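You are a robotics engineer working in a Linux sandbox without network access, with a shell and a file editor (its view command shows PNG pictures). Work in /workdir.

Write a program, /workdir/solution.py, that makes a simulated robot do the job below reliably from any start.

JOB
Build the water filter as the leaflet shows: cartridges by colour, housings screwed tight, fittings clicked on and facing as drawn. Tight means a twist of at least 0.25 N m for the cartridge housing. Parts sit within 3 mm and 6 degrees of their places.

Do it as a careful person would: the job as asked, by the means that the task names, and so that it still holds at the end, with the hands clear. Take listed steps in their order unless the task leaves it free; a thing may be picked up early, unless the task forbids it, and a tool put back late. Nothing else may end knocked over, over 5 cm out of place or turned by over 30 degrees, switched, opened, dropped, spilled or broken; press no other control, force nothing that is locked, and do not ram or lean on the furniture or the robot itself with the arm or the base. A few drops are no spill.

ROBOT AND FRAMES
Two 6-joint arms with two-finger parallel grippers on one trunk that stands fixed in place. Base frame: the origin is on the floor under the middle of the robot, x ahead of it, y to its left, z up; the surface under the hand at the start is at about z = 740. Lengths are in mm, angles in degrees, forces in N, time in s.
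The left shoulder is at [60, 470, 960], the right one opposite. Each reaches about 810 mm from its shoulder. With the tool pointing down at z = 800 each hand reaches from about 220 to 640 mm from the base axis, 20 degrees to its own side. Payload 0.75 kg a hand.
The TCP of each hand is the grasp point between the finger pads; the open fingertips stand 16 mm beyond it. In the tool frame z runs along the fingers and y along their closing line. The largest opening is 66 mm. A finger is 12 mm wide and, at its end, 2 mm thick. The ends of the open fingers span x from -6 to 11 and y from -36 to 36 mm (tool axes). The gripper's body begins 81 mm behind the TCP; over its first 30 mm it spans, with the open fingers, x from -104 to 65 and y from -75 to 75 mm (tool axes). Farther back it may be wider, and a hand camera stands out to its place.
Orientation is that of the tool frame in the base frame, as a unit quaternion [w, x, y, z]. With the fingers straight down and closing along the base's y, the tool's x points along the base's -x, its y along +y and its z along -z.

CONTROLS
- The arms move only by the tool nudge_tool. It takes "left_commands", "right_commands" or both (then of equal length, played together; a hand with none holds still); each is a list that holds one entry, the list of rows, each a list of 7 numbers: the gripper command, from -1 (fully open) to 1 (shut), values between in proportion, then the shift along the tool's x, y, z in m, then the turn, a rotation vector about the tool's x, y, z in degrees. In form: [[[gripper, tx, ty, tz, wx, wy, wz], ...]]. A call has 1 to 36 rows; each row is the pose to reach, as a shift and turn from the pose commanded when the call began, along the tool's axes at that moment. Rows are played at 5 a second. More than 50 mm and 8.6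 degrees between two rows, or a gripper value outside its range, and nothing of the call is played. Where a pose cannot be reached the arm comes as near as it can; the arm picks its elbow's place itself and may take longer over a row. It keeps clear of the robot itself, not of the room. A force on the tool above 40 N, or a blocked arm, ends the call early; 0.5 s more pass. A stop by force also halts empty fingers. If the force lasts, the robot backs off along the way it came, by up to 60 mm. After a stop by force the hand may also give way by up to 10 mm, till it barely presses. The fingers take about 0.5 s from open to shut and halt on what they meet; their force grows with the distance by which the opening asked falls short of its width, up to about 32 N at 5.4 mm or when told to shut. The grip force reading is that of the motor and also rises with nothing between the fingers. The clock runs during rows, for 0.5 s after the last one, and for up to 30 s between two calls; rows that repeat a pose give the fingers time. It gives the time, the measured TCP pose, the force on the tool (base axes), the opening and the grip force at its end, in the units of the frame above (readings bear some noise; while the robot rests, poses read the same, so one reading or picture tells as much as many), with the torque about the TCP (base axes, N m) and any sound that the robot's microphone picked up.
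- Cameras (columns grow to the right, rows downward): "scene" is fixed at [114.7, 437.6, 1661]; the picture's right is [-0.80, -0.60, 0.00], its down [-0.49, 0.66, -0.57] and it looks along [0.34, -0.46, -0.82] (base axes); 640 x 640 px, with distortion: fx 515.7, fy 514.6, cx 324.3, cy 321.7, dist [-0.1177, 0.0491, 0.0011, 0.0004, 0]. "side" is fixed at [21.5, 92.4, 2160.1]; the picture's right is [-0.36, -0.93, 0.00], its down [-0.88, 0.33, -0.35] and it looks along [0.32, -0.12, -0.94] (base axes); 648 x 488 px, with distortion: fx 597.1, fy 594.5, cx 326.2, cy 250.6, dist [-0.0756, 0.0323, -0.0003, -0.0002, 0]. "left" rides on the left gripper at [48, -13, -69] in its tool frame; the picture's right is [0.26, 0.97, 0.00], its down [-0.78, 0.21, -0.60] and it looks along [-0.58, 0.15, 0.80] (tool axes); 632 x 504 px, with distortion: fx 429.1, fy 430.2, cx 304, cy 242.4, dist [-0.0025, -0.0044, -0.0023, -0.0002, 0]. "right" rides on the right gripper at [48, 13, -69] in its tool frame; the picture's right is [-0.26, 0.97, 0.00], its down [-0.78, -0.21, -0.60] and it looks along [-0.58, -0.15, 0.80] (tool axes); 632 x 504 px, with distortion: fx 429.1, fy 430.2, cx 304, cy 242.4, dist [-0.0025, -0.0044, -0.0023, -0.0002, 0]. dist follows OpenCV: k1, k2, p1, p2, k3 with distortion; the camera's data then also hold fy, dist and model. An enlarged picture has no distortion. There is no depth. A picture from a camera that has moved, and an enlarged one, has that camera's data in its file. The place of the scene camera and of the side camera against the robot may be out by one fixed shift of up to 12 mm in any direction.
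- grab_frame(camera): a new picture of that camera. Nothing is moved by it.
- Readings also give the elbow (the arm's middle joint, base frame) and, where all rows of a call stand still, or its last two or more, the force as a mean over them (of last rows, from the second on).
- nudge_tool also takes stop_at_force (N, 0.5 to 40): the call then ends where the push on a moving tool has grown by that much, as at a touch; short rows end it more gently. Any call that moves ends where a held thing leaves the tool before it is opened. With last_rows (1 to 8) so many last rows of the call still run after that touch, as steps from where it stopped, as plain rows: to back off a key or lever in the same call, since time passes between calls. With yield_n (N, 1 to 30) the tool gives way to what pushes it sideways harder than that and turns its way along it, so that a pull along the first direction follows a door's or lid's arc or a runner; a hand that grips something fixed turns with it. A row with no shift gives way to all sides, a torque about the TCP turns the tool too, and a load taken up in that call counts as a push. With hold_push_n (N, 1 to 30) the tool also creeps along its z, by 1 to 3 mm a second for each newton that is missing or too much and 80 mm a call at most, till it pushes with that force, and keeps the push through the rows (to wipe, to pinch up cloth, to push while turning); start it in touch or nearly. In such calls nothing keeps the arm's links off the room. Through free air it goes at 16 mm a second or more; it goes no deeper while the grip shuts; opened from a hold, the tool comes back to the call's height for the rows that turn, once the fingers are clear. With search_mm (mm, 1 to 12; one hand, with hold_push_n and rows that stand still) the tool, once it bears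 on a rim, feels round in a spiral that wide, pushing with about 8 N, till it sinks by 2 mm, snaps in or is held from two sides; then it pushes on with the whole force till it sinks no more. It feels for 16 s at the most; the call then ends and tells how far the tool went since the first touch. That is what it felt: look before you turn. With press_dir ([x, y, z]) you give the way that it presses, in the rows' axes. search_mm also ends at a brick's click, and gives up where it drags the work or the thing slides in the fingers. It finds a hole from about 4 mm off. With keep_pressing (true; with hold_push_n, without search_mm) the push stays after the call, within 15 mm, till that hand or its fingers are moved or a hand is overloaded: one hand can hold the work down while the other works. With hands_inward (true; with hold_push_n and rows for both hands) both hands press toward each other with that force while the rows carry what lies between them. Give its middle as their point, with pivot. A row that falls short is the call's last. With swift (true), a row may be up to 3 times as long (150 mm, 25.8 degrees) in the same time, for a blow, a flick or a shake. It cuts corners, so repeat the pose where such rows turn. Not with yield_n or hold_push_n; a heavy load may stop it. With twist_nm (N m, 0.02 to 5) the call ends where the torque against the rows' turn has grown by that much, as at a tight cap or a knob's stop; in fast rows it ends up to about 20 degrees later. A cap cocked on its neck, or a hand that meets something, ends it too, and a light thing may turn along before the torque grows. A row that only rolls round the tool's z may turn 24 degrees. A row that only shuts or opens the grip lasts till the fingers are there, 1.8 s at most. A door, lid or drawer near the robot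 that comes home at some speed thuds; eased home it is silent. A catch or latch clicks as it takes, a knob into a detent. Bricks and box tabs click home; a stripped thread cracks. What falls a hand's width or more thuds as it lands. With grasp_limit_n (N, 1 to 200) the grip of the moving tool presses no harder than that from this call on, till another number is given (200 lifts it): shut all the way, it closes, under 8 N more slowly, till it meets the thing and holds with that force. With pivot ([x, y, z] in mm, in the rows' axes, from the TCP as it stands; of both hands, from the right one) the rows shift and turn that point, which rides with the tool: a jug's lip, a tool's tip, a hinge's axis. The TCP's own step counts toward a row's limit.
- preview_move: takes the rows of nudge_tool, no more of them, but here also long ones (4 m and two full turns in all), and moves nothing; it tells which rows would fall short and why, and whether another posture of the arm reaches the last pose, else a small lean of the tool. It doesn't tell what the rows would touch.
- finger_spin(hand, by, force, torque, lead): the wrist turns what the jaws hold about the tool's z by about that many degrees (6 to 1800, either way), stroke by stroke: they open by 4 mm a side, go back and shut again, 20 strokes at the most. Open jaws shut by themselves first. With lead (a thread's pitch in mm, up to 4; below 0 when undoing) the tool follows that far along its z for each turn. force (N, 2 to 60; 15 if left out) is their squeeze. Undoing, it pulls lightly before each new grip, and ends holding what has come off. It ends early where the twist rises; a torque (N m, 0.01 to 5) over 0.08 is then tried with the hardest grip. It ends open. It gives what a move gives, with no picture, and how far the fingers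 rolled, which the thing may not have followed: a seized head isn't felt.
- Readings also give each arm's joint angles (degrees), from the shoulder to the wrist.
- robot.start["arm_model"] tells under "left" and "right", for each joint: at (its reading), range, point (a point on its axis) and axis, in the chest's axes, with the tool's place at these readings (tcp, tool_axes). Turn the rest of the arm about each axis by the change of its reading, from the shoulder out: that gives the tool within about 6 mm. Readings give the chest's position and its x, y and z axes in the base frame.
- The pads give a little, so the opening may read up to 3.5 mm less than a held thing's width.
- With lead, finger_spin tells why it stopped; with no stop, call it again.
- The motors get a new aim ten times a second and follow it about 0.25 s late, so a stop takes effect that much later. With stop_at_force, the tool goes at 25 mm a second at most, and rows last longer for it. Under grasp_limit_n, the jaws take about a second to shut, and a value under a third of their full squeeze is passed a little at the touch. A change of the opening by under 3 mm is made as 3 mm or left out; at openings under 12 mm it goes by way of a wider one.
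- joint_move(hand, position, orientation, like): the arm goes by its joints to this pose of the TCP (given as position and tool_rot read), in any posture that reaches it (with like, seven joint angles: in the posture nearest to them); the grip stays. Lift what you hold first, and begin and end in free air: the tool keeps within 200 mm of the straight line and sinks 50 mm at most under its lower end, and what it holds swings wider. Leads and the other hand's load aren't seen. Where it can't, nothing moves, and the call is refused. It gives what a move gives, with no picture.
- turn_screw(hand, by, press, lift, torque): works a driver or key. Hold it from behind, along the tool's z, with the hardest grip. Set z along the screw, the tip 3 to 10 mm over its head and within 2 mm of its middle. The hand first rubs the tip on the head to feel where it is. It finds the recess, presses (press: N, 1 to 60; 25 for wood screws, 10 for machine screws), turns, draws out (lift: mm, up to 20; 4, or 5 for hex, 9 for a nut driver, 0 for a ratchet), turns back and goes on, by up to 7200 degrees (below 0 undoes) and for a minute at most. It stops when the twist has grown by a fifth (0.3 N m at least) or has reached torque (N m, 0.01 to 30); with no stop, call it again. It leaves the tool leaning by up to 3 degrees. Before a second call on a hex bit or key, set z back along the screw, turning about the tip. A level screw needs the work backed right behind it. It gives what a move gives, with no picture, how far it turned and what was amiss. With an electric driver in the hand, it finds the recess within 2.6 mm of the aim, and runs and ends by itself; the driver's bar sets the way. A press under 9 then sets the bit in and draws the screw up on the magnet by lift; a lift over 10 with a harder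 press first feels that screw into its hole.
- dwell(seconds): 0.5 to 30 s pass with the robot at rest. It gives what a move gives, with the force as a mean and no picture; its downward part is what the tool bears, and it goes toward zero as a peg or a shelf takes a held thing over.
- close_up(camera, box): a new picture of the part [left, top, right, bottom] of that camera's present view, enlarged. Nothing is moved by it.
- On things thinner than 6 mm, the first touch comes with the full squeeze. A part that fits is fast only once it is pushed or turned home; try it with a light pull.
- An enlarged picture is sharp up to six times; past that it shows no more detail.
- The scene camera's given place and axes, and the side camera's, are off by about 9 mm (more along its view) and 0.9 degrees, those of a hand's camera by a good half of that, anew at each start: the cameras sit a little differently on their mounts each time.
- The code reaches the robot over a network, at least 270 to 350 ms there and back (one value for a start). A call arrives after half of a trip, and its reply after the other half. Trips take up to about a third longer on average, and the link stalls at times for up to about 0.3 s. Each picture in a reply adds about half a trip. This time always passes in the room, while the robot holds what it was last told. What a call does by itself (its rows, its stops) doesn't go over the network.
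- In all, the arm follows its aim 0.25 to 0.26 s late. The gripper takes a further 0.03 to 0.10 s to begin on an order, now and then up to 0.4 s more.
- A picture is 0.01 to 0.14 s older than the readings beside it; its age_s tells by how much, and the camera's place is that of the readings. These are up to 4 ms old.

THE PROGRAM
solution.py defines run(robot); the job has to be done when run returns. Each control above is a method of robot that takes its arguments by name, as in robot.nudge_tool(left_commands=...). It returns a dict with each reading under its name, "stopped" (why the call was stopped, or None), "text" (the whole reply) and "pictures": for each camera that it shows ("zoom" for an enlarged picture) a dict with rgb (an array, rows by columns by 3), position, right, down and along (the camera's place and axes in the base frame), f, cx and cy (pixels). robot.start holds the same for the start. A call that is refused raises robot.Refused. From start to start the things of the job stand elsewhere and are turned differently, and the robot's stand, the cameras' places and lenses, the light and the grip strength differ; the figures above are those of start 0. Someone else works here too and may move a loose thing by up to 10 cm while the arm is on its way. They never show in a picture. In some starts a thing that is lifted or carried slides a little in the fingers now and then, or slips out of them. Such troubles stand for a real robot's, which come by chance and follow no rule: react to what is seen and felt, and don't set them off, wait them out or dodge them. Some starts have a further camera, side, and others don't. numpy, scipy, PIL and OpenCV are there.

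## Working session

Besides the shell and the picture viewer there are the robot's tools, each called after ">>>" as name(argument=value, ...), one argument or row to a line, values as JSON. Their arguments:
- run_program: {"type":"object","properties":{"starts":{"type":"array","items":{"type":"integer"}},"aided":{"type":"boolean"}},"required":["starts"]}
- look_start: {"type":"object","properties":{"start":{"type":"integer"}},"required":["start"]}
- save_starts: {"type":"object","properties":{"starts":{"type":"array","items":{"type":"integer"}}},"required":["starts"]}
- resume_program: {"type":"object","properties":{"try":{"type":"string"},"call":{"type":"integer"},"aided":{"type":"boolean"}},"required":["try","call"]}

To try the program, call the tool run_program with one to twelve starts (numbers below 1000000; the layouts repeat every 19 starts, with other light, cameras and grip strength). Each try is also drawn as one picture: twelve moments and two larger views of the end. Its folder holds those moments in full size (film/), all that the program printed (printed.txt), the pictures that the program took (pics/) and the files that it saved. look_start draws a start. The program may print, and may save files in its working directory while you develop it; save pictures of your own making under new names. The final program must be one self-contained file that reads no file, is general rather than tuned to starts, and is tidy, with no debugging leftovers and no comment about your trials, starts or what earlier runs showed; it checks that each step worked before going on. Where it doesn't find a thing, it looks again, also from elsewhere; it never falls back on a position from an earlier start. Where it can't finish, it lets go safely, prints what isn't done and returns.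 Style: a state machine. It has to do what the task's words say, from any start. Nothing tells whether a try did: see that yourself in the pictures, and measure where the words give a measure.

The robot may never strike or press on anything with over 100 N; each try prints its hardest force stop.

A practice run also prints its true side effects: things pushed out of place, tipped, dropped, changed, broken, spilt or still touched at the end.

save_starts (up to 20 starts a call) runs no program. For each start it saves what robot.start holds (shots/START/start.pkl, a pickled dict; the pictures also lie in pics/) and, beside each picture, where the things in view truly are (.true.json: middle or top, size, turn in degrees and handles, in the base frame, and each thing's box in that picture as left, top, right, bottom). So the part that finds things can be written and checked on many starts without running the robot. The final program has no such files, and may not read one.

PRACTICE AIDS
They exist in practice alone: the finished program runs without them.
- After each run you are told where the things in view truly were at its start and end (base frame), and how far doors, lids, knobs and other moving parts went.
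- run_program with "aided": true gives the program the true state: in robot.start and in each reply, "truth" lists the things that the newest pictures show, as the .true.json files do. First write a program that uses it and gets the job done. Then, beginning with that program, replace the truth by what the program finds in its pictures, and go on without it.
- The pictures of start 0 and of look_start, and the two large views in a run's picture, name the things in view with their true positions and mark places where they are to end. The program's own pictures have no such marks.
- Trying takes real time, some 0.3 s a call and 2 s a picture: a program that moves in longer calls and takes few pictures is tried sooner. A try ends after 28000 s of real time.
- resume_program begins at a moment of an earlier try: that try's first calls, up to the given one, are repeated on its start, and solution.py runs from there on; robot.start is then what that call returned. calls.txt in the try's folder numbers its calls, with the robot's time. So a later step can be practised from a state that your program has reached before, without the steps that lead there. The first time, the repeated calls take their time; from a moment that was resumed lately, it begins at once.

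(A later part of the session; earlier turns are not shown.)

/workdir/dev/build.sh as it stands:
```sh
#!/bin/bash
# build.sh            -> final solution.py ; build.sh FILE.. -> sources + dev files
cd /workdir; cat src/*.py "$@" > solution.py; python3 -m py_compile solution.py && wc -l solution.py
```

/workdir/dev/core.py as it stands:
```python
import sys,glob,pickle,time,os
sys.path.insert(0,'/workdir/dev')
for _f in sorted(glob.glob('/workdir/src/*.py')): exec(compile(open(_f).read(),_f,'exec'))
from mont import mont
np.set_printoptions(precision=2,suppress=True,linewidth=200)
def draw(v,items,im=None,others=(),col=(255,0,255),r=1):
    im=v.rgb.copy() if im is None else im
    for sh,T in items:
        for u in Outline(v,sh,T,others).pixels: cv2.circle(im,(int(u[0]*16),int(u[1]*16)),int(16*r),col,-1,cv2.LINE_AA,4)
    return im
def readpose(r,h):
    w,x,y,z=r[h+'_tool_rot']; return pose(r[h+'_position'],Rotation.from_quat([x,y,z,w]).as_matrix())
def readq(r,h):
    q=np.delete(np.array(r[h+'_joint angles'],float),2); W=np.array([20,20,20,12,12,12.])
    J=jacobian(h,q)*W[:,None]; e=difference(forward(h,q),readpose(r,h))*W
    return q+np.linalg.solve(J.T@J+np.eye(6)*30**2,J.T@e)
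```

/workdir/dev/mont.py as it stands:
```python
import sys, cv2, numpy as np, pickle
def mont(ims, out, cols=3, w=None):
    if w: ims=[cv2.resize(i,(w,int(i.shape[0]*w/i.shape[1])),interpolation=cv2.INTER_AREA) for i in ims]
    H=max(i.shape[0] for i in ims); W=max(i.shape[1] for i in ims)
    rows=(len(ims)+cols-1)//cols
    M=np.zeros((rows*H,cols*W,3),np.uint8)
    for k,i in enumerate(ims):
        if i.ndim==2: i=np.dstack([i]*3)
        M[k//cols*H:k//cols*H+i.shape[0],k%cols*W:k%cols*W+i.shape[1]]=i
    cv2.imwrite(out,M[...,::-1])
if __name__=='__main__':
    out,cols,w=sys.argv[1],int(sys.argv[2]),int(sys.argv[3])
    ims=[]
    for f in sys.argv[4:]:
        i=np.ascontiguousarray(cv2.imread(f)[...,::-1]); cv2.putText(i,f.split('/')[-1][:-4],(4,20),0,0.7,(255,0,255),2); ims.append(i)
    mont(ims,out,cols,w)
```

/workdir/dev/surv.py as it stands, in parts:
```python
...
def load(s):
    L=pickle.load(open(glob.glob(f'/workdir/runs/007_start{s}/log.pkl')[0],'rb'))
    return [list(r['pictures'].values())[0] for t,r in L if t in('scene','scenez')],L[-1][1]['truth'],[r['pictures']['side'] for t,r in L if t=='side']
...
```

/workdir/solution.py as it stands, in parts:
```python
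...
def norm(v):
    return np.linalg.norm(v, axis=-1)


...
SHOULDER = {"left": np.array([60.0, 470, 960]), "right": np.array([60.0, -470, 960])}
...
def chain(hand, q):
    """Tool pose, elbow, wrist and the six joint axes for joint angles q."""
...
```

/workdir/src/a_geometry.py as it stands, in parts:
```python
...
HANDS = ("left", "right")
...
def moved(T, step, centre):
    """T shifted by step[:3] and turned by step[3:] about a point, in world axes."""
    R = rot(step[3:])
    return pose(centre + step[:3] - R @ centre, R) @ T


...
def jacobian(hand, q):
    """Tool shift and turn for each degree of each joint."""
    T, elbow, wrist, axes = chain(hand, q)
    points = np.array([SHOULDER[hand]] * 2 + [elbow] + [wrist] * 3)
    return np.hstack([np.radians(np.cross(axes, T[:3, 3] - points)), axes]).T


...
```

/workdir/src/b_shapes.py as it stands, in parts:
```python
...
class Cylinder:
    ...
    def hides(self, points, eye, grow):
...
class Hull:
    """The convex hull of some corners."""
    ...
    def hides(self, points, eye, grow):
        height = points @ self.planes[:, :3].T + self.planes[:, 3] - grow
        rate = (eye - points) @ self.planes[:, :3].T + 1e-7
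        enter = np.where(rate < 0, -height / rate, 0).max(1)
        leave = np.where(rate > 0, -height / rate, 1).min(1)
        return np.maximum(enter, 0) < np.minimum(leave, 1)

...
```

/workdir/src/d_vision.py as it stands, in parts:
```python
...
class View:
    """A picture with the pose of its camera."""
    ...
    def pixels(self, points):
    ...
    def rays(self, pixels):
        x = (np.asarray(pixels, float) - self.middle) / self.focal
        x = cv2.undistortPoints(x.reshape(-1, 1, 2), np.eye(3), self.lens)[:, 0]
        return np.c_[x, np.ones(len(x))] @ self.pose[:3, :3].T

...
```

```bash
cd /workdir && cat > dev/t.py <<'E'
from core import *
L=pickle.load(open('runs/008_start1/log.pkl','rb'))
for h in ('right',):
    rows=[]
    for k,t,a,r in L:
        q=readq(r,h); J=jacobian(h,q); J=np.vstack([J[:3]/np.pi*180/1000,J[3:]])
        tau=J.T@np.r_[r[h+'_contact_force'],r[h+'_ft_torque']]
        rows.append((k,t,a[h],q,tau))
    for k in range(5):
        D=[x for x in rows if x[0]==k]; e=np.array([x[3]-x[2] for x in D]); tau=np.array([x[4] for x in D])
        f=[np.polyfit(tau[:,j],e[:,j],1) for j in range(6)]
        print(k,'K',np.array([57.3/p[0] for p in f]),'centre',np.array([p[1] for p in f]),'res',np.array([np.std(np.polyval(f[j],tau[:,j])-e[:,j]) for j in range(6)]))
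    D=[x for x in rows if x[0]==0]
    for x in D[:46]: print(x[1].ljust(4),x[2]-D[0][2],x[3]-D[0][2],x[3]-x[2])
print(L[5][3]['text'])
E
python3 dev/t.py
```

```text
0 K [ 434.33   59.85  617.09  166.74 1705.41   20.77] centre [ 0.03  1.33  0.29  0.05  0.2  -0.07] res [0.18 0.53 0.22 0.15 0.26 0.2 ]
1 K [ 352.96  236.99 1702.01   89.88 5212.03   21.16] centre [ 0.01  1.82  0.28 -0.01  0.24 -0.07] res [0.17 1.22 0.63 0.15 0.45 0.19]
2 K [327.8   61.2  219.59 188.33 340.02  17.44] centre [ 0.05  0.82  0.38 -0.1   0.1  -0.03] res [0.14 0.23 0.21 0.11 0.24 0.14]
3 K [  371.74    62.6  -5395.3     37.31  2198.62   143.83] centre [ 0.03  1.48  0.3   0.12  0.31 -0.02] res [0.14 0.63 0.34 0.27 0.34 0.39]
4 K [ 222.81   67.    187.12 -278.38  155.69   24.41] centre [-0.1   1.05  0.08 -0.17  0.43 -0.11] res [0.18 0.34 0.2  0.17 0.17 0.2 ]
jm   [0. 0. 0. 0. 0. 0.] [ 0.27  0.35  0.55 -0.1   0.65  0.31] [ 0.27  0.35  0.55 -0.1   0.65  0.31]
big  [-1.2  -3.   -1.44 -1.2  -1.2  -1.2 ] [-0.99 -0.41 -0.26 -0.99 -1.18 -0.81] [0.21 2.59 1.18 0.21 0.02 0.39]
s    [-1.25 -3.12 -1.5  -1.25 -1.25 -1.25] [-1.07 -0.44 -0.96 -0.99 -1.05 -0.91] [0.18 2.68 0.54 0.26 0.2  0.34]
s    [-1.3  -3.25 -1.56 -1.3  -1.3  -1.3 ] [-1.1  -0.55 -1.   -1.01 -1.07 -0.91] [0.2  2.7  0.56 0.29 0.23 0.39]
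s    [-1.35 -3.38 -1.62 -1.35 -1.35 -1.35] [-1.23 -0.64 -1.13 -1.02 -1.04 -1.3 ] [0.12 2.73 0.49 0.33 0.31 0.05]
s    [-1.4  -3.5  -1.68 -1.4  -1.4  -1.4 ] [-1.28 -0.91 -1.19 -1.49 -1.08 -1.49] [ 0.12  2.59  0.49 -0.09  0.32 -0.09]
s    [-1.45 -3.62 -1.74 -1.45 -1.45 -1.45] [-1.28 -0.96 -1.29 -1.49 -1.06 -1.49] [ 0.17  2.66  0.45 -0.04  0.39 -0.04]
s    [-1.5  -3.75 -1.8  -1.5  -1.5  -1.5 ] [-1.28 -1.02 -1.5  -1.49 -1.09 -1.49] [0.22 2.73 0.3  0.01 0.41 0.01]
s    [-1.55 -3.88 -1.86 -1.55 -1.55 -1.55] [-1.3  -1.21 -1.57 -1.51 -1.08 -1.49] [0.25 2.67 0.29 0.04 0.47 0.06]
s    [-1.6  -4.   -1.92 -1.6  -1.6  -1.6 ] [-1.52 -1.38 -1.6  -1.5  -1.17 -1.7 ] [ 0.08  2.62  0.32  0.1   0.43 -0.1 ]
wait [-1.6  -4.   -1.92 -1.6  -1.6  -1.6 ] [-1.53 -1.42 -1.64 -1.51 -1.15 -1.7 ] [ 0.07  2.58  0.28  0.09  0.45 -0.1 ]
wait [-1.6  -4.   -1.92 -1.6  -1.6  -1.6 ] [-1.52 -1.45 -1.69 -1.52 -1.18 -1.7 ] [ 0.08  2.55  0.23  0.08  0.42 -0.1 ]
s    [-1.72 -4.3  -2.06 -1.72 -1.72 -1.72] [-1.7  -1.57 -1.64 -1.5  -1.23 -1.89] [ 0.02  2.73  0.43  0.22  0.49 -0.17]
s    [-1.84 -4.6  -2.21 -1.84 -1.84 -1.84] [-1.75 -2.06 -1.69 -1.72 -1.46 -1.98] [ 0.09  2.54  0.52  0.12  0.38 -0.14]
s    [-1.96 -4.9  -2.35 -1.96 -1.96 -1.96] [-1.92 -2.09 -2.12 -1.72 -1.4  -2.11] [ 0.04  2.81  0.23  0.24  0.56 -0.15]
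s    [-2.08 -5.2  -2.5  -2.08 -2.08 -2.08] [-1.88 -2.45 -2.19 -1.99 -1.66 -2.08] [ 0.2   2.75  0.31  0.09  0.42 -0.  ]
big  [-0.88 -2.2  -1.06 -0.88 -0.88 -0.88] [-1.1  -2.13 -0.95 -0.99 -1.06 -1.09] [-0.22  0.07  0.1  -0.11 -0.18 -0.21]
s    [-0.83 -2.08 -1.   -0.83 -0.83 -0.83] [-1.12 -2.01 -0.72 -0.92 -1.04 -1.1 ] [-0.29  0.07  0.28 -0.09 -0.21 -0.27]
s    [-0.78 -1.95 -0.94 -0.78 -0.78 -0.78] [-0.98 -1.64 -0.69 -0.9  -0.97 -0.9 ] [-0.2   0.31  0.25 -0.12 -0.19 -0.12]
s    [-0.73 -1.83 -0.88 -0.73 -0.73 -0.73] [-0.88 -1.61 -0.65 -0.9  -0.97 -0.8 ] [-0.15  0.21  0.22 -0.17 -0.24 -0.07]
s    [-0.68 -1.7  -0.82 -0.68 -0.68 -0.68] [-0.83 -1.57 -0.58 -0.92 -0.95 -0.79] [-0.15  0.13  0.24 -0.24 -0.27 -0.11]
s    [-0.63 -1.58 -0.76 -0.63 -0.63 -0.63] [-0.81 -1.33 -0.58 -0.6  -0.77 -0.79] [-0.18  0.24  0.18  0.03 -0.14 -0.16]
s    [-0.58 -1.45 -0.7  -0.58 -0.58 -0.58] [-0.79 -1.03 -0.57 -0.59 -0.57 -0.79] [-0.21  0.42  0.13 -0.01  0.01 -0.21]
s    [-0.53 -1.33 -0.64 -0.53 -0.53 -0.53] [-0.78 -1.   -0.58 -0.58 -0.54 -0.79] [-0.25  0.32  0.06 -0.05 -0.01 -0.26]
s    [-0.48 -1.2  -0.58 -0.48 -0.48 -0.48] [-0.68 -0.76 -0.53 -0.6  -0.33 -0.69] [-0.2   0.44  0.05 -0.12  0.15 -0.21]
wait [-0.48 -1.2  -0.58 -0.48 -0.48 -0.48] [-0.67 -0.74 -0.52 -0.59 -0.32 -0.69] [-0.19  0.46  0.05 -0.11  0.16 -0.21]
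wait [-0.48 -1.2  -0.58 -0.48 -0.48 -0.48] [-0.66 -0.71 -0.54 -0.58 -0.3  -0.69] [-0.18  0.49  0.04 -0.1   0.18 -0.21]
s    [-0.36 -0.9  -0.43 -0.36 -0.36 -0.36] [-0.46 -0.51 -0.44 -0.59 -0.36 -0.5 ] [-0.1   0.39 -0.01 -0.23  0.   -0.14]
s    [-0.24 -0.6  -0.29 -0.24 -0.24 -0.24] [-0.48 -0.28 -0.45 -0.19 -0.13 -0.5 ] [-0.24  0.32 -0.16  0.05  0.11 -0.26]
s    [-0.12 -0.3  -0.14 -0.12 -0.12 -0.12] [-0.18 -0.17  0.14 -0.19 -0.24 -0.29] [-0.06  0.13  0.29 -0.07 -0.12 -0.17]
s    [ 0.  0.  0. -0.  0.  0.] [ 0.01  0.21  0.1  -0.2  -0.05 -0.1 ] [ 0.01  0.21  0.1  -0.2  -0.05 -0.1 ]
big  [-1.2  -3.   -1.44 -1.2  -1.2  -1.2 ] [-1.02 -0.32 -0.66 -1.01 -0.86 -0.9 ] [0.18 2.68 0.78 0.19 0.34 0.3 ]
s    [-1.25 -3.12 -1.5  -1.25 -1.25 -1.25] [-1.05 -0.64 -0.72 -1.32 -1.23 -1.  ] [ 0.2   2.49  0.78 -0.07  0.02  0.25]
s    [-1.3  -3.25 -1.56 -1.3  -1.3  -1.3 ] [-1.07 -0.72 -0.76 -1.29 -1.27 -1.  ] [0.23 2.53 0.8  0.01 0.03 0.3 ]
s    [-1.35 -3.38 -1.62 -1.35 -1.35 -1.35] [-1.08 -0.74 -1.1  -1.29 -1.19 -1.  ] [0.27 2.64 0.52 0.06 0.16 0.35]
s    [-1.4  -3.5  -1.68 -1.4  -1.4  -1.4 ] [-1.09 -0.81 -1.31 -1.3  -1.11 -1.  ] [0.31 2.69 0.37 0.1  0.29 0.4 ]
s    [-1.45 -3.62 -1.74 -1.45 -1.45 -1.45] [-1.24 -0.9  -1.33 -1.31 -1.05 -1.1 ] [0.21 2.72 0.41 0.14 0.4  0.35]
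s    [-1.5  -3.75 -1.8  -1.5  -1.5  -1.5 ] [-1.25 -0.92 -1.39 -1.32 -1.09 -1.1 ] [0.25 2.83 0.41 0.18 0.41 0.4 ]
s    [-1.55 -3.88 -1.86 -1.55 -1.55 -1.55] [-1.32 -1.06 -1.66 -1.3  -0.94 -1.48] [0.23 2.81 0.2  0.25 0.61 0.07]
s    [-1.6  -4.   -1.92 -1.6  -1.6  -1.6 ] [-1.42 -1.33 -1.69 -1.3  -1.09 -1.69] [ 0.18  2.67  0.23  0.3   0.51 -0.09]
wait [-1.6  -4.   -1.92 -1.6  -1.6  -1.6 ] [-1.44 -1.45 -1.72 -1.31 -1.2  -1.69] [ 0.16  2.55  0.2   0.29  0.4  -0.09]
wait [-1.6  -4.   -1.92 -1.6  -1.6  -1.6 ] [-1.45 -1.49 -1.76 -1.31 -1.19 -1.69] [ 0.15  2.51  0.16  0.29  0.41 -0.09]
s    [-1.72 -4.3  -2.06 -1.72 -1.72 -1.72] [-1.56 -1.56 -1.87 -1.32 -1.15 -1.79] [ 0.16  2.74  0.2   0.4   0.57 -0.07]
s    [-1.84 -4.6  -2.21 -1.84 -1.84 -1.84] [-1.54 -1.95 -1.99 -1.71 -1.37 -1.78] [0.3  2.65 0.21 0.13 0.47 0.06]
s    [-1.96 -4.9  -2.35 -1.96 -1.96 -1.96] [-1.68 -2.04 -2.36 -1.7  -1.16 -1.99] [ 0.28  2.86 -0.01  0.26  0.8  -0.03]
s    [-2.08 -5.2  -2.5  -2.08 -2.08 -2.08] [-1.72 -2.41 -2.37 -2.   -1.54 -1.99] [0.36 2.79 0.12 0.08 0.54 0.09]
time: 8.3
left_position: [465.8, 204.6, 966.9]
left_tool_rot: [0.029, 0.047, 0.998, -0.004]
left_contact_force: [1.0, -1.1, -2.0]
left_ft_torque: [0.02, -0.03, 0.02]
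left_grip_width: 65.9
left_grip_force: 0.1
left_joint angles: [33.7, 24.2, 0.0, 74.0, -1.4, 78.8, 28.6]
left_elbow: [207.1, 372.0, 1209.0]
right_position: [466.6, -204.7, 968.7]
right_tool_rot: [0.03, -0.047, 0.998, 0.003]
right_contact_force: [2.3, 1.7, -2.5]
right_ft_torque: [-0.03, 0.14, -0.01]
right_grip_width: 65.9
right_grip_force: 0.0
right_joint angles: [33.7, 24.1, 0.0, 73.8, -1.5, 78.9, 28.5]
right_elbow: [206.9, -371.8, 1209.1]
left joints allow a turn about the tool's z of: [200.0, -140.0]
right joints allow a turn about the tool's z of: [140.0, -200.0]
chest position: [0.1, 0.1, 959.8]
chest axes: [[1.0, 0.0, 0.0], [0.0, 1.0, 0.0], [0.0, 0.0, 1.0]]
```

```bash
cd /workdir && cat > dev/t.py <<'E'
from core import *
L=pickle.load(open('runs/008_start1/log.pkl','rb'))
for h in ('right',):
    rows=[]
    for k,t,a,r in L:
        q=readq(r,h); J=jacobian(h,q); J=np.vstack([J[:3]/np.pi*180/1000,J[3:]])
        tau=J.T@np.r_[r[h+'_contact_force'],r[h+'_ft_torque']]
        rows.append((k,t,a[h],q,tau,r[h+'_contact_force']))
    D=[x for x in rows if x[0]==1]
    for x in D[:1]+D[1:31:2]+D[-14:]: print(x[1].ljust(4),x[3]-x[2],x[4],x[5])
E
python3 dev/t.py
```

```text
jm   [-0.15  0.31  1.    0.02  0.34  0.51] [-0.09  1.84  3.2  -0.    2.54 -0.01] [-8.3, -8.5, -3.2]
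big  [ 0.07  3.13  0.43  0.29  0.72 -0.19] [-0.42  2.08  1.33 -0.04  0.41  0.04] [0.4, -0.5, -3.1]
s    [ 0.14  2.82  0.11 -0.18  0.26  0.1 ] [ 0.64 -1.34 -3.35  0.12 -2.93 -0.02] [10.7, 11.5, 3.6]
s    [ 0.22  2.97 -0.03 -0.09  0.3   0.2 ] [-0.13 -0.7  -2.73 -0.   -2.6   0.05] [10.5, 9.7, 2.5]
s    [ 0.19  3.13 -0.78 -0.01  0.74  0.09] [ 0.51 -1.28 -2.73  0.13 -2.32 -0.  ] [8.4, 9.0, 3.4]
s    [ 0.18  3.23 -0.37  0.09  0.44  0.1 ] [ 0.83  0.32 -1.02  0.25 -1.3   0.04] [4.6, 6.2, 0.3]
wait [ 0.15  3.14 -0.36  0.08  0.44  0.1 ] [ 0.07  0.19 -1.12 -0.01 -1.31 -0.01] [5.6, 5.4, 0.6]
s    [ 0.09  2.87  0.24  0.16 -0.01 -0.06] [ 0.04 -1.14 -3.18  0.04 -2.86  0.05] [11.2, 10.5, 3.7]
s    [-0.02  3.16 -0.3   0.2   0.81 -0.2 ] [-0.16  1.4   0.18 -0.06 -0.54  0.  ] [3.4, 2.8, -1.6]
s    [-0.24  0.35  0.11  0.03  0.26 -0.28] [-0.1   0.13  1.06 -0.03  1.04 -0.02] [-4.3, -4.4, -1.0]
s    [-0.24  0.43 -0.03 -0.06  0.17 -0.27] [ 0.11 -1.09 -0.23  0.06  0.33  0.  ] [-2.0, -1.7, 1.5]
s    [-0.12  0.54  0.88 -0.18 -0.33 -0.16] [-0.79  0.3   1.2  -0.3   1.09 -0.03] [-3.6, -5.2, -1.1]
s    [-0.09  0.36  0.74 -0.26 -0.43 -0.16] [-0.06 -1.55 -1.66 -0.05 -0.93 -0.04] [3.3, 3.0, 3.0]
wait [-0.03  0.57  0.52 -0.31  0.04 -0.2 ] [-0.01  0.42  1.61 -0.01  1.51 -0.01] [-5.8, -5.7, -1.3]
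s    [-0.07  0.56  0.49 -0.05  0.34 -0.23] [ 0.05  1.75  3.13 -0.05  2.43 -0.02] [-8.9, -8.6, -3.7]
s    [-0.08  0.63  0.24 -0.08  0.45 -0.18] [ 0.2   2.14  3.78  0.    2.94 -0.04] [-10.8, -10.3, -4.3]
s    [ 0.2   3.02 -0.07 -0.02  0.68  0.07] [-0.26  0.84  0.3  -0.07 -0.1   0.02] [1.3, 0.7, -1.1]
s    [ 0.05  3.   -0.2   0.27  0.54 -0.12] [ 0.29 -0.66 -2.58  0.02 -2.47 -0.02] [9.8, 9.6, 3.0]
s    [-0.07  2.61 -0.13  0.14  0.61 -0.23] [ 0.01  2.54  2.19  0.    1.05 -0.01] [-2.9, -2.6, -4.6]
s    [-0.18  2.35 -0.38  0.04  0.47 -0.37] [ 0.1  -0.49 -1.55  0.01 -1.45 -0.02] [5.6, 5.3, 1.8]
s    [-0.16  2.01  0.26  0.04  0.16 -0.37] [-0.63  1.    1.02 -0.21  0.54 -0.  ] [-1.3, -2.5, -2.1]
s    [-0.28  1.74  0.39  0.01 -0.1  -0.49] [-0.12 -1.43 -2.47 -0.01 -1.94  0.03] [7.3, 6.5, 3.5]
s    [-0.35  1.47  0.68 -0.02 -0.11 -0.52] [-0.25 -1.19 -2.4  -0.16 -1.96 -0.03] [7.8, 6.7, 3.2]
s    [-0.25  1.15  1.15 -0.13 -0.09 -0.34] [-0.29  2.01  2.82 -0.12  1.98 -0.01] [-6.7, -6.8, -4.3]
s    [-0.22  0.83  0.91 -0.15 -0.01 -0.26] [-0.32  1.28  2.3  -0.11  1.78 -0.02] [-6.4, -6.7, -3.2]
s    [-0.18  0.57  1.48 -0.18 -0.68 -0.18] [-0.02 -0.67 -1.69 -0.07 -1.41 -0.04] [5.8, 5.4, 2.1]
s    [-0.22  0.29  1.48 -0.1  -0.66 -0.19] [ 0.22 -1.65 -1.51  0.04 -0.74 -0.  ] [1.9, 2.3, 3.0]
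s    [-0.08 -0.01  1.74 -0.23 -0.53 -0.  ] [-0.2   1.17  2.26 -0.03  1.77  0.02] [-6.5, -6.6, -2.9]
s    [-0.05 -0.21  1.51 -0.35 -0.54  0.05] [ 0.08 -1.59 -0.62 -0.05  0.23 -0.04] [-1.4, -1.2, 2.6]
s    [-0.06 -0.24  1.39 -0.14 -0.42 -0.04] [ 0.24  0.27  0.63  0.03  0.58 -0.02] [-2.1, -1.5, -0.5]
```

```bash
cd /workdir && cat > dev/t.py <<'E'
from core import *
L=pickle.load(open('runs/008_start1/log.pkl','rb'))
for kk in (0,1):
  D=[x for x in L if x[0]==kk]
  for k,t,a,r in D[1:22]:
    print(t.ljust(4),*[readq(r,h)-D[0][2][h] for h in HANDS], a['right']-D[0][2]['right'])
E
python3 dev/t.py; sed -n 3,6p runs/008_start1/calls.txt | cut -c1-400
```

```text
big  [-1.15 -0.38 -0.41 -0.92 -1.1  -1.19] [-0.99 -0.41 -0.26 -0.99 -1.18 -0.81] [-1.2  -3.   -1.44 -1.2  -1.2  -1.2 ]
s    [-1.14 -0.44 -0.8  -1.01 -1.19 -1.19] [-1.07 -0.44 -0.96 -0.99 -1.05 -0.91] [-1.25 -3.12 -1.5  -1.25 -1.25 -1.25]
s    [-1.19 -0.68 -0.86 -0.98 -1.14 -1.3 ] [-1.1  -0.55 -1.   -1.01 -1.07 -0.91] [-1.3  -3.25 -1.56 -1.3  -1.3  -1.3 ]
s    [-1.23 -0.69 -0.96 -1.4  -1.18 -1.38] [-1.23 -0.64 -1.13 -1.02 -1.04 -1.3 ] [-1.35 -3.38 -1.62 -1.35 -1.35 -1.35]
s    [-1.26 -0.83 -0.97 -1.38 -1.17 -1.4 ] [-1.28 -0.91 -1.19 -1.49 -1.08 -1.49] [-1.4  -3.5  -1.68 -1.4  -1.4  -1.4 ]
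s    [-1.26 -0.9  -1.1  -1.38 -1.15 -1.39] [-1.28 -0.96 -1.29 -1.49 -1.06 -1.49] [-1.45 -3.62 -1.74 -1.45 -1.45 -1.45]
s    [-1.31 -1.02 -1.36 -1.41 -1.17 -1.5 ] [-1.28 -1.02 -1.5  -1.49 -1.09 -1.49] [-1.5  -3.75 -1.8  -1.5  -1.5  -1.5 ]
s    [-1.37 -1.26 -1.4  -1.39 -1.18 -1.59] [-1.3  -1.21 -1.57 -1.51 -1.08 -1.49] [-1.55 -3.88 -1.86 -1.55 -1.55 -1.55]
s    [-1.4  -1.37 -1.47 -1.38 -1.14 -1.68] [-1.52 -1.38 -1.6  -1.5  -1.17 -1.7 ] [-1.6  -4.   -1.92 -1.6  -1.6  -1.6 ]
wait [-1.43 -1.41 -1.46 -1.39 -1.27 -1.69] [-1.53 -1.42 -1.64 -1.51 -1.15 -1.7 ] [-1.6  -4.   -1.92 -1.6  -1.6  -1.6 ]
wait [-1.43 -1.45 -1.5  -1.4  -1.28 -1.69] [-1.52 -1.45 -1.69 -1.52 -1.18 -1.7 ] [-1.6  -4.   -1.92 -1.6  -1.6  -1.6 ]
s    [-1.73 -1.57 -1.57 -1.4  -1.26 -1.99] [-1.7  -1.57 -1.64 -1.5  -1.23 -1.89] [-1.72 -4.3  -2.06 -1.72 -1.72 -1.72]
s    [-1.75 -1.89 -1.58 -1.82 -1.35 -2.  ] [-1.75 -2.06 -1.69 -1.72 -1.46 -1.98] [-1.84 -4.6  -2.21 -1.84 -1.84 -1.84]
s    [-1.81 -2.29 -1.66 -1.8  -1.53 -1.99] [-1.92 -2.09 -2.12 -1.72 -1.4  -2.11] [-1.96 -4.9  -2.35 -1.96 -1.96 -1.96]
s    [-1.97 -2.56 -1.73 -1.8  -1.72 -2.2 ] [-1.88 -2.45 -2.19 -1.99 -1.66 -2.08] [-2.08 -5.2  -2.5  -2.08 -2.08 -2.08]
big  [-1.09 -2.34 -0.74 -0.79 -1.15 -1.39] [-1.1  -2.13 -0.95 -0.99 -1.06 -1.09] [-0.88 -2.2  -1.06 -0.88 -0.88 -0.88]
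s    [-0.99 -2.03 -0.74 -0.81 -1.05 -1.29] [-1.12 -2.01 -0.72 -0.92 -1.04 -1.1 ] [-0.83 -2.08 -1.   -0.83 -0.83 -0.83]
s    [-0.94 -1.81 -0.69 -0.82 -1.04 -1.2 ] [-0.98 -1.64 -0.69 -0.9  -0.97 -0.9 ] [-0.78 -1.95 -0.94 -0.78 -0.78 -0.78]
s    [-0.81 -1.64 -0.67 -0.8  -0.87 -0.59] [-0.88 -1.61 -0.65 -0.9  -0.97 -0.8 ] [-0.73 -1.83 -0.88 -0.73 -0.73 -0.73]
s    [-0.79 -1.47 -0.68 -0.81 -0.75 -0.8 ] [-0.83 -1.57 -0.58 -0.92 -0.95 -0.79] [-0.68 -1.7  -0.82 -0.68 -0.68 -0.68]
s    [-0.79 -1.47 -0.65 -0.8  -0.73 -0.8 ] [-0.81 -1.33 -0.58 -0.6  -0.77 -0.79] [-0.63 -1.58 -0.76 -0.63 -0.63 -0.63]
big  [-1.06 -0.06 -0.29 -1.19 -0.87 -0.91] [-1.13  0.13 -1.01 -0.91 -0.48 -1.39] [-1.2  -3.   -1.44 -1.2  -1.2  -1.2 ]
s    [-1.12 -0.16 -0.93 -1.29 -0.9  -1.08] [-1.17  0.05 -1.56 -1.38 -0.44 -1.29] [-1.25 -3.12 -1.5  -1.25 -1.25 -1.25]
s    [-1.21 -0.48 -0.9  -1.31 -1.21 -1.2 ] [-1.16 -0.43 -1.45 -1.48 -1.04 -1.2 ] [-1.3  -3.25 -1.56 -1.3  -1.3  -1.3 ]
s    [-1.2  -0.5  -1.55 -1.4  -0.71 -1.2 ] [-1.17 -0.53 -1.37 -1.5  -0.95 -1.2 ] [-1.35 -3.38 -1.62 -1.35 -1.35 -1.35]
s    [-1.22 -0.52 -1.6  -1.49 -0.7  -1.39] [-1.18 -0.53 -1.71 -1.49 -1.1  -1.2 ] [-1.4  -3.5  -1.68 -1.4  -1.4  -1.4 ]
s    [-1.3  -0.87 -1.41 -1.49 -1.38 -1.49] [-1.21 -0.64 -2.5  -1.51 -0.58 -1.3 ] [-1.45 -3.62 -1.74 -1.45 -1.45 -1.45]
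s    [-1.4  -0.91 -1.48 -1.5  -1.23 -1.6 ] [-1.31 -0.62 -2.58 -1.51 -0.76 -1.41] [-1.5  -3.75 -1.8  -1.5  -1.5  -1.5 ]
s    [-1.46 -0.82 -2.18 -1.42 -0.66 -1.69] [-1.35 -0.7  -2.71 -1.51 -0.45 -1.49] [-1.55 -3.88 -1.86 -1.55 -1.55 -1.55]
s    [-1.48 -0.92 -2.07 -1.49 -0.97 -1.68] [-1.42 -0.77 -2.29 -1.51 -1.16 -1.5 ] [-1.6  -4.   -1.92 -1.6  -1.6  -1.6 ]
wait [-1.49 -0.95 -2.09 -1.5  -0.96 -1.69] [-1.43 -0.83 -2.27 -1.51 -1.15 -1.5 ] [-1.6  -4.   -1.92 -1.6  -1.6  -1.6 ]
wait [-1.48 -1.03 -2.01 -1.58 -1.   -1.69] [-1.45 -0.86 -2.28 -1.52 -1.16 -1.5 ] [-1.6  -4.   -1.92 -1.6  -1.6  -1.6 ]
s    [-1.58 -1.84 -1.36 -1.58 -1.64 -1.89] [-1.65 -1.06 -2.27 -1.5  -1.13 -1.78] [-1.72 -4.3  -2.06 -1.72 -1.72 -1.72]
s    [-1.61 -1.79 -1.52 -1.91 -1.57 -1.7 ] [-1.75 -1.73 -1.97 -1.68 -1.85 -1.9 ] [-1.84 -4.6  -2.21 -1.84 -1.84 -1.84]
s    [-1.89 -1.75 -1.96 -1.78 -1.54 -2.09] [-1.91 -1.88 -2.5  -1.8  -1.36 -2.  ] [-1.96 -4.9  -2.35 -1.96 -1.96 -1.96]
s    [-1.9  -2.05 -2.17 -1.99 -1.54 -2.09] [-2.1  -2.04 -2.79 -1.88 -1.27 -2.28] [-2.08 -5.2  -2.5  -2.08 -2.08 -2.08]
big  [-0.96 -1.46 -1.79 -1.38 -0.26 -0.78] [-1.24 -1.97 -0.98 -0.82 -0.54 -1.29] [-0.88 -2.2  -1.06 -0.88 -0.88 -0.88]
s    [-0.88 -1.49 -0.89 -1.19 -0.69 -0.89] [-1.07 -1.73 -0.88 -0.8  -0.57 -1.11] [-0.83 -2.07 -1.   -0.83 -0.83 -0.83]
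s    [-0.88 -1.57 -0.08 -0.89 -1.15 -0.89] [-1.03 -1.56 -0.89 -0.81 -0.56 -1.09] [-0.78 -1.95 -0.94 -0.78 -0.78 -0.78]
s    [-0.89 -1.24 -0.48 -0.79 -0.37 -0.89] [-0.97 -1.4  -0.91 -0.79 -0.56 -1.  ] [-0.73 -1.82 -0.88 -0.73 -0.73 -0.73]
s    [-0.88 -1.09 -0.58 -0.79 -0.33 -0.9 ] [-0.79 -1.2  -0.65 -0.8  -0.65 -0.89] [-0.68 -1.7  -0.82 -0.68 -0.68 -0.68]
s    [-0.81 -1.16 -0.19 -0.79 -0.86 -0.79] [-0.75 -1.04  0.13 -0.81 -0.96 -0.79] [-0.63 -1.57 -0.76 -0.63 -0.63 -0.63]
3 4.0 s nudge_tool
4 5.0 s nudge_tool
5 6.2 s nudge_tool
6 7.3 s nudge_tool
```

```bash
cd /workdir && cat > dev/t.py <<'E'
from core import *
L=pickle.load(open('runs/008_start1/log.pkl','rb'))
for kk in range(5):
  D=[x for x in L if x[0]==kk]
  for h in HANDS:
    E=np.array([readq(r,h)-a[h] for k,t,a,r in D]); J=jacobian(h,D[0][2][h])
    segs=[E[1+15*i+1:1+15*i+15] for i in range(3)]
    m=[s.mean(0) for s in segs]
    res=np.vstack([s-s.mean(0) for s in segs])
    print(kk,h[0],'centre',(m[0]+m[2])/4+m[1]/2,'fric',(m[0]+m[2])/4-m[1]/2,'drift',(J@(m[2]-m[0]))[:3].round(1),'cart sd',(res@J.T).std(0))
E
python3 dev/t.py
```

```text
0 l centre [ 0.03  1.35  0.4   0.04  0.14 -0.02] fric [0.16 1.18 0.24 0.1  0.22 0.06] drift [-0.9 -0.2  1.6] cart sd [0.49 0.49 0.88 0.15 0.15 0.11]
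0 r centre [ 0.01  1.48  0.24  0.02  0.18 -0.06] fric [0.18 1.19 0.12 0.13 0.22 0.12] drift [-0.4  1.   0.2] cart sd [0.39 0.53 0.91 0.11 0.16 0.13]
1 l centre [-0.01  1.77  0.23 -0.04  0.36 -0.07] fric [0.15 1.12 0.18 0.15 0.03 0.01] drift [-0.6 -0.7 -1.3] cart sd [0.41 0.59 1.59 0.07 0.21 0.08]
1 r centre [ 0.03  1.73  0.16 -0.05  0.26 -0.07] fric [ 0.13  1.25 -0.23  0.11  0.22  0.13] drift [-0.9  0.1 -0.5] cart sd [0.58 0.65 1.74 0.22 0.19 0.06]
2 l centre [ 0.    0.93  0.31 -0.1   0.08 -0.02] fric [0.13 0.89 0.21 0.09 0.28 0.01] drift [ 0.1 -0.4 -0.6] cart sd [0.76 0.41 0.53 0.09 0.19 0.1 ]
2 r centre [ 0.    0.95  0.29 -0.11  0.05 -0.05] fric [0.12 0.76 0.31 0.07 0.22 0.08] drift [-0.  -0.2 -0.8] cart sd [0.53 0.49 0.76 0.08 0.18 0.1 ]
3 l centre [-0.01  1.59  0.57 -0.01  0.11  0.16] fric [ 0.2   1.4  -0.04  0.06  0.26 -0.  ] drift [-1.8  0.  -2.8] cart sd [0.5  0.51 1.46 0.07 0.2  0.14]
3 r centre [0.06 1.65 0.28 0.04 0.31 0.07] fric [ 0.12  1.37 -0.15  0.29  0.23 -0.25] drift [ 0.3 -0.2  0.2] cart sd [0.74 0.67 1.64 0.18 0.2  0.07]
4 l centre [-0.1   1.27  0.05 -0.17  0.38 -0.08] fric [0.11 1.06 0.25 0.05 0.21 0.04] drift [0.4 0.2 0.1] cart sd [0.69 0.57 0.82 0.11 0.2  0.12]
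4 r centre [-0.14  1.23  0.12 -0.13  0.42 -0.17] fric [0.17 1.03 0.26 0.08 0.13 0.14] drift [ 1.1 -0.5 -0.1] cart sd [0.63 0.46 0.88 0.09 0.16 0.09]
```

```bash
cd /workdir
cat > dev/t.py <<'E'
from core import *
CAL,P=pickle.load(open('dev/parts.pkl','rb'))
print([(o['h'][0],o['n'],o['w']) for o in P])
print(CAL['right'][1], P[0]['p']['right'],P[0]['p']['position'])
L=pickle.load(open('runs/008_start1/log.pkl','rb'))
for kk in range(5):
    q=[x for x in L if x[0]==kk][0][2]['right']; T,e,w,ax=chain('right',q); S=SHOULDER['right']
    print([round(norm((p-S)[:2])) for p in (e,w,T[:3,3])])
O=[o for o in P if o['n']=='open']
mont([o['p']['rgb'] for o in O[:3]]+[o['p']['rgb'] for o in O[-3:]],'v/a.png',3,632)
E
python3 dev/t.py; grep -n "open" dev/e4.py
```

```text
[('r', 'gauge', 65.9), ('r', 'gauge', 65.9), ('r', 'gauge', 65.9), ('r', 'gauge', 65.9), ('r', 'cap', 65.9), ('r', 'cap', 65.9), ('r', 'cap', 65.9), ('r', 'cap', 65.9), ('r', 'elbow', 65.9), ('r', 'elbow', 65.9), ('r', 'elbow', 65.9), ('r', 'faucet', 65.9), ('r', 'faucet', 65.9), ('r', 'faucet', 65.9), ('r', 'faucet', 65.9), ('r', 'stand', 65.9), ('r', 'stand', 65.9), ('r', 'stand', 65.9), ('r', 'stand', 65.9), ('r', 'collar', 65.9), ('r', 'collar', 65.9), ('r', 'collar', 65.9), ('r', 'collar', 65.9), ('r', 'hl', 65.9), ('r', 'hl', 65.9), ('r', 'hl', 65.9), ('r', 'hl', 65.9), ('r', 'hs', 65.9), ('r', 'hs', 65.9), ('r', 'hs', 65.9), ('r', 'hs', 65.9), ('l', 'plug', 65.9), ('l', 'plug', 65.9), ('l', 'plug', 65.9), ('l', 'plug', 65.9), ('l', 'strainer', 65.9), ('l', 'strainer', 65.9), ('l', 'strainer', 65.9), ('l', 'strainer', 65.9), ('l', 'resin', 65.9), ('l', 'resin', 65.9), ('l', 'resin', 65.9), ('l', 'resin', 65.9), ('l', 'sed', 65.9), ('l', 'sed', 65.9), ('l', 'sed', 65.9), ('l', 'sed', 65.9), ('l', 'seal',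 65.9), ('l', 'seal', 65.9), ('l', 'seal', 65.9), ('l', 'seal', 65.9), ('l', 'elbow', 65.9), ('l', 'elbow', 65.9), ('l', 'elbow', 65.9), ('l', 'gauge', 65.9), ('l', 'gauge', 65.9), ('l', 'gauge', 65.9), ('l', 'gauge', 65.9), ('l', 'hand', 65.9), ('l', 'finger', 65.9), ('l', 'hand', 65.9), ('l', 'finger', 65.9), ('l', 'hand', 65.9), ('l', 'finger', 65.9), ('l', 'hand', 65.9), ('l', 'finger', 65.9), ('l', 'open', 65.9), ('l', 'open', 49.9), ('l', 'open', 33.0), ('l', 'open', 17.0), ('l', 'open', 0.0), ('l', 'open', 65.9), ('r', 'open', 65.9), ('r', 'open', 49.9), ('r', 'open', 33.0), ('r', 'open', 17.0), ('r', 'open', 0.0), ('r', 'open', 65.9)]
[[ -0.26  -0.77  -0.58  48.47]
 [  0.97  -0.21  -0.15  12.63]
 [ -0.    -0.6    0.8  -69.48]
 [  0.     0.     0.     1.  ]] [-0.84  0.53  0.1 ] [ 143.5 -389.6  946. ]
[181, 477, 477]
[245, 544, 631]
[34, 316, 318]
[232, 524, 664]
[111, 393, 435]
38:            r=robot.nudge_tool(**{h+'_commands':[[[g,0,0,0,0,0,0]]*3]}); r['pictures']=robot.grab_frame(camera=h)['pictures']; keep((h,'open'),r)
```

View /workdir/v/a.png

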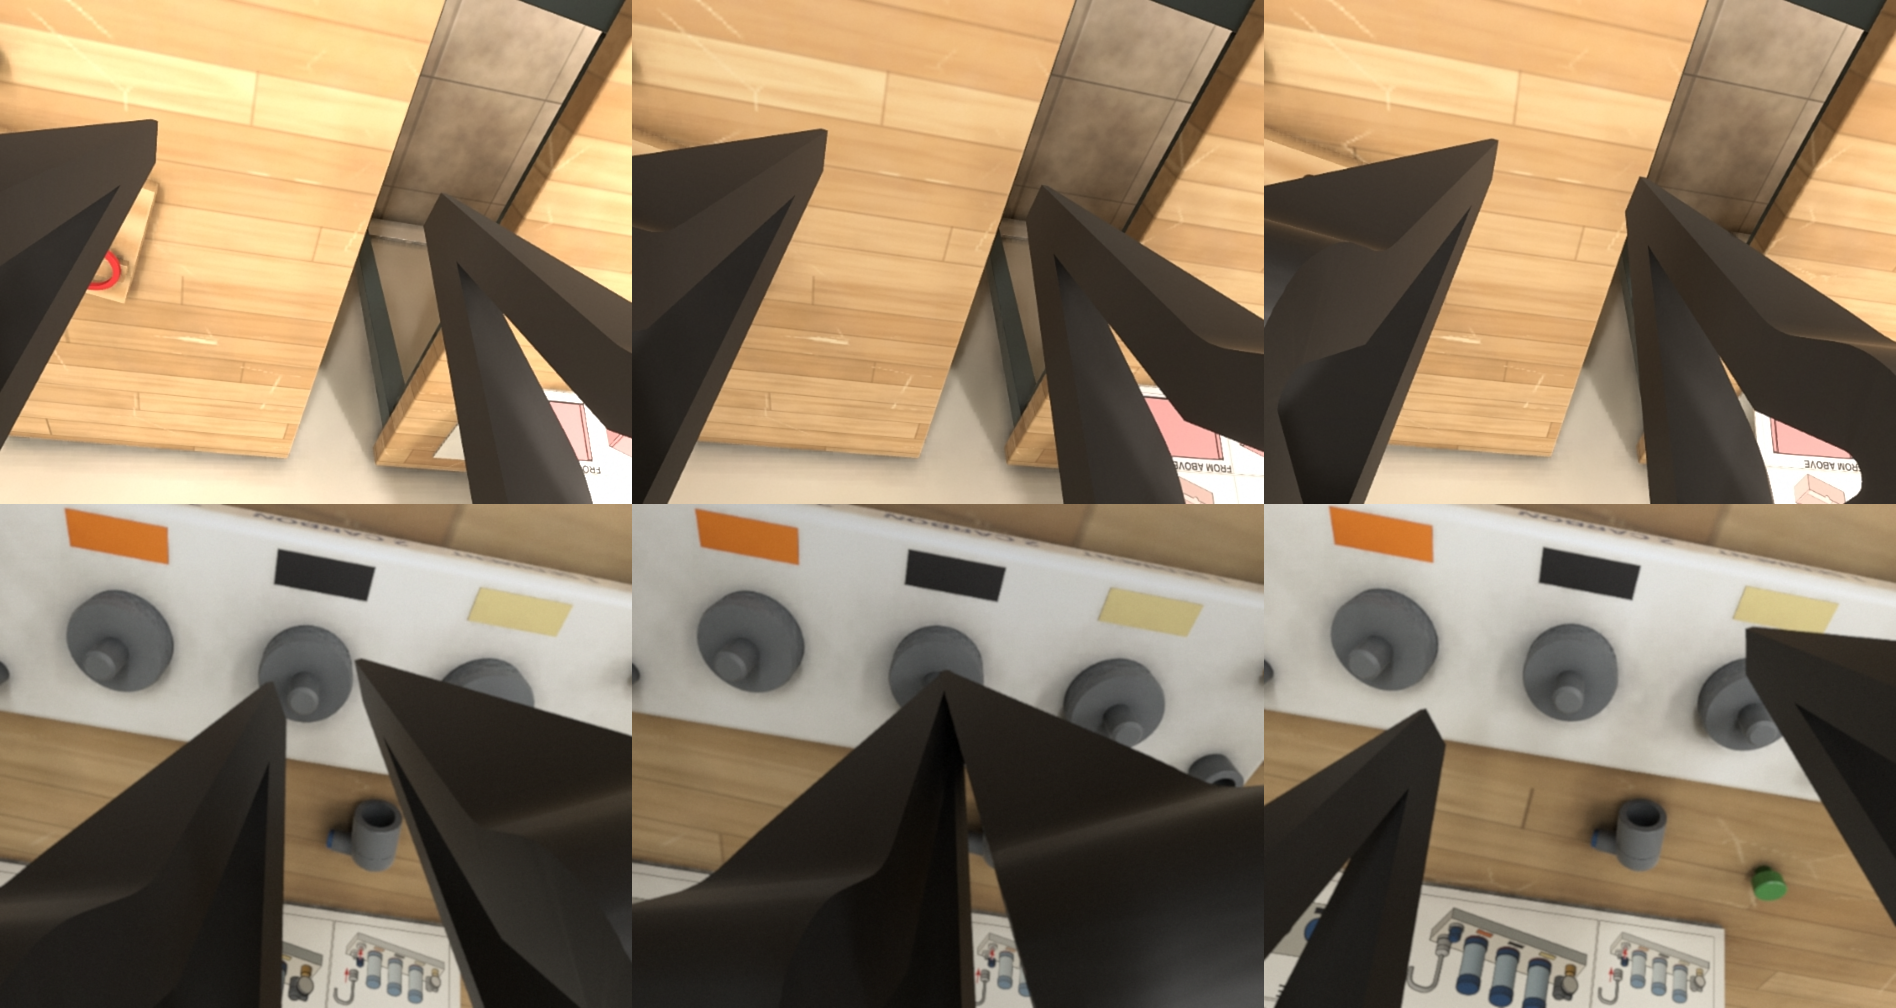

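```bash
cd /workdir && cat > dev/t.py <<'E'
from core import *
CAL,P=pickle.load(open('dev/parts.pkl','rb'))
O=[o for o in P if o['n']=='open']
def cam(h):
    x,Mm=CAL[h]; return moved(Mm,x[6:12],Mm[:3,3])
print(CAL['left'][0].reshape(3,6),CAL['right'][0].reshape(3,6))
# picked pixels: (picture index, finger side, pixel)
def tri(obs):
    def res(p):
        o=[]
        for i,s,u in obs:
            v=View(O[i]['p']); v.pose=cam(O[i]['h']); o+=list(v.pixels(np.array([p[0],s*(p[1]+O[i]['w']/2),p[2]]))-u)
        return o
    r=least_squares(res,[0,0,0]); return r.x,np.round(r.fun,1)
print('tip far',tri([(0,-1,(157,121)),(1,-1,(826-632,130)),(2,-1,(1497-1264,140)),(11,1,(1747-1264,630-504)),(9,1,(357,660-504))]))
print('tip near',tri([(0,-1,(156,159)),(1,-1,(823-632,171)),(2,-1,(1493-1264,180)),(11,1,(1747-1264,672-504)),(0,1,(424,228)),(11,-1,(1445-1264,745-504))]))
print('V',tri([(0,-1,(120,184)),(1,-1,(795-632,195)),(2,-1,(1470-1264,206)),(11,1,(1797-1264,703-504)),(0,1,(457,262)),(11,-1,(1409-1264,790-504))]))
ims=[]
for i in (0,2,4,11,8,10):
    o=O[i]; v=View(o['p']); v.pose=cam(o['h']); im=v.rgb.copy()
    im=(255*(im/255.)**.6).astype(np.uint8)
    F=[(x,y,z) for z,xs,ys in ((16,(-1.5,7),(0,2)),(-30,(-17,21),(4,)),(-30,(-9,13),(25,)),(-47,(-24,28),(5.5,)),(-47,(-20,24),(28.5,)),(-73,(-24,28),(8,28.5))) for x in xs for y in ys]
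    gy,gx=np.mgrid[0:504:4,0:632:4]; pts=v.eye+v.rays(np.c_[gx.ravel(),gy.ravel()])*300; m=np.zeros(len(pts),bool)
    for s in (1,-1): m|=Hull((np.array(F)+[0,o['w']/2,0])*[1,s,1]).hides(pts,v.eye,0)
    m=cv2.resize(m.reshape(gx.shape).astype(np.uint8),(632,504),interpolation=cv2.INTER_NEAREST)
    im[cv2.morphologyEx(m,cv2.MORPH_GRADIENT,np.ones((2,2)))>0]=(255,0,255); ims.append(im)
mont(ims,'v/a.png',3,500)
E
python3 dev/t.py
```

```text
[[ 0.71  0.14 -0.49 -1.71 -1.35 -2.58]
 [ 1.55  2.3  -2.51  0.4  -0.15  0.13]
 [-5.73  0.46 -2.14  0.03 -0.14 -0.02]] [[ 0.64  0.3  -0.27 -3.22  1.08  3.16]
 [-1.49 -4.79  7.27 -0.76 -0.25  0.26]
 [-0.09  4.88 -0.54 -0.29 -0.24  0.01]]
tip far (array([ 7.85,  0.27, 16.26]), array([-2.8,  0.3, -2.1,  0.7, -2.2,  0.3, -3.3, -1.4, -3.1,  0.4]))
tip near (array([-0.34, -0.81, 13.7 ]), array([-2.1,  3. , -0.4, -0.4, -0.7, -0.6, -3.6,  1.7,  0.8, -3.1, -1.9, -0.2]))
V (array([ 2.52,  1.34, -2.89]), array([-3. ,  2.2, -1.9,  1. ,  0.4,  0. , -5.5, -0.4,  0.5, -0.6, -2.8, -1.2]))
```

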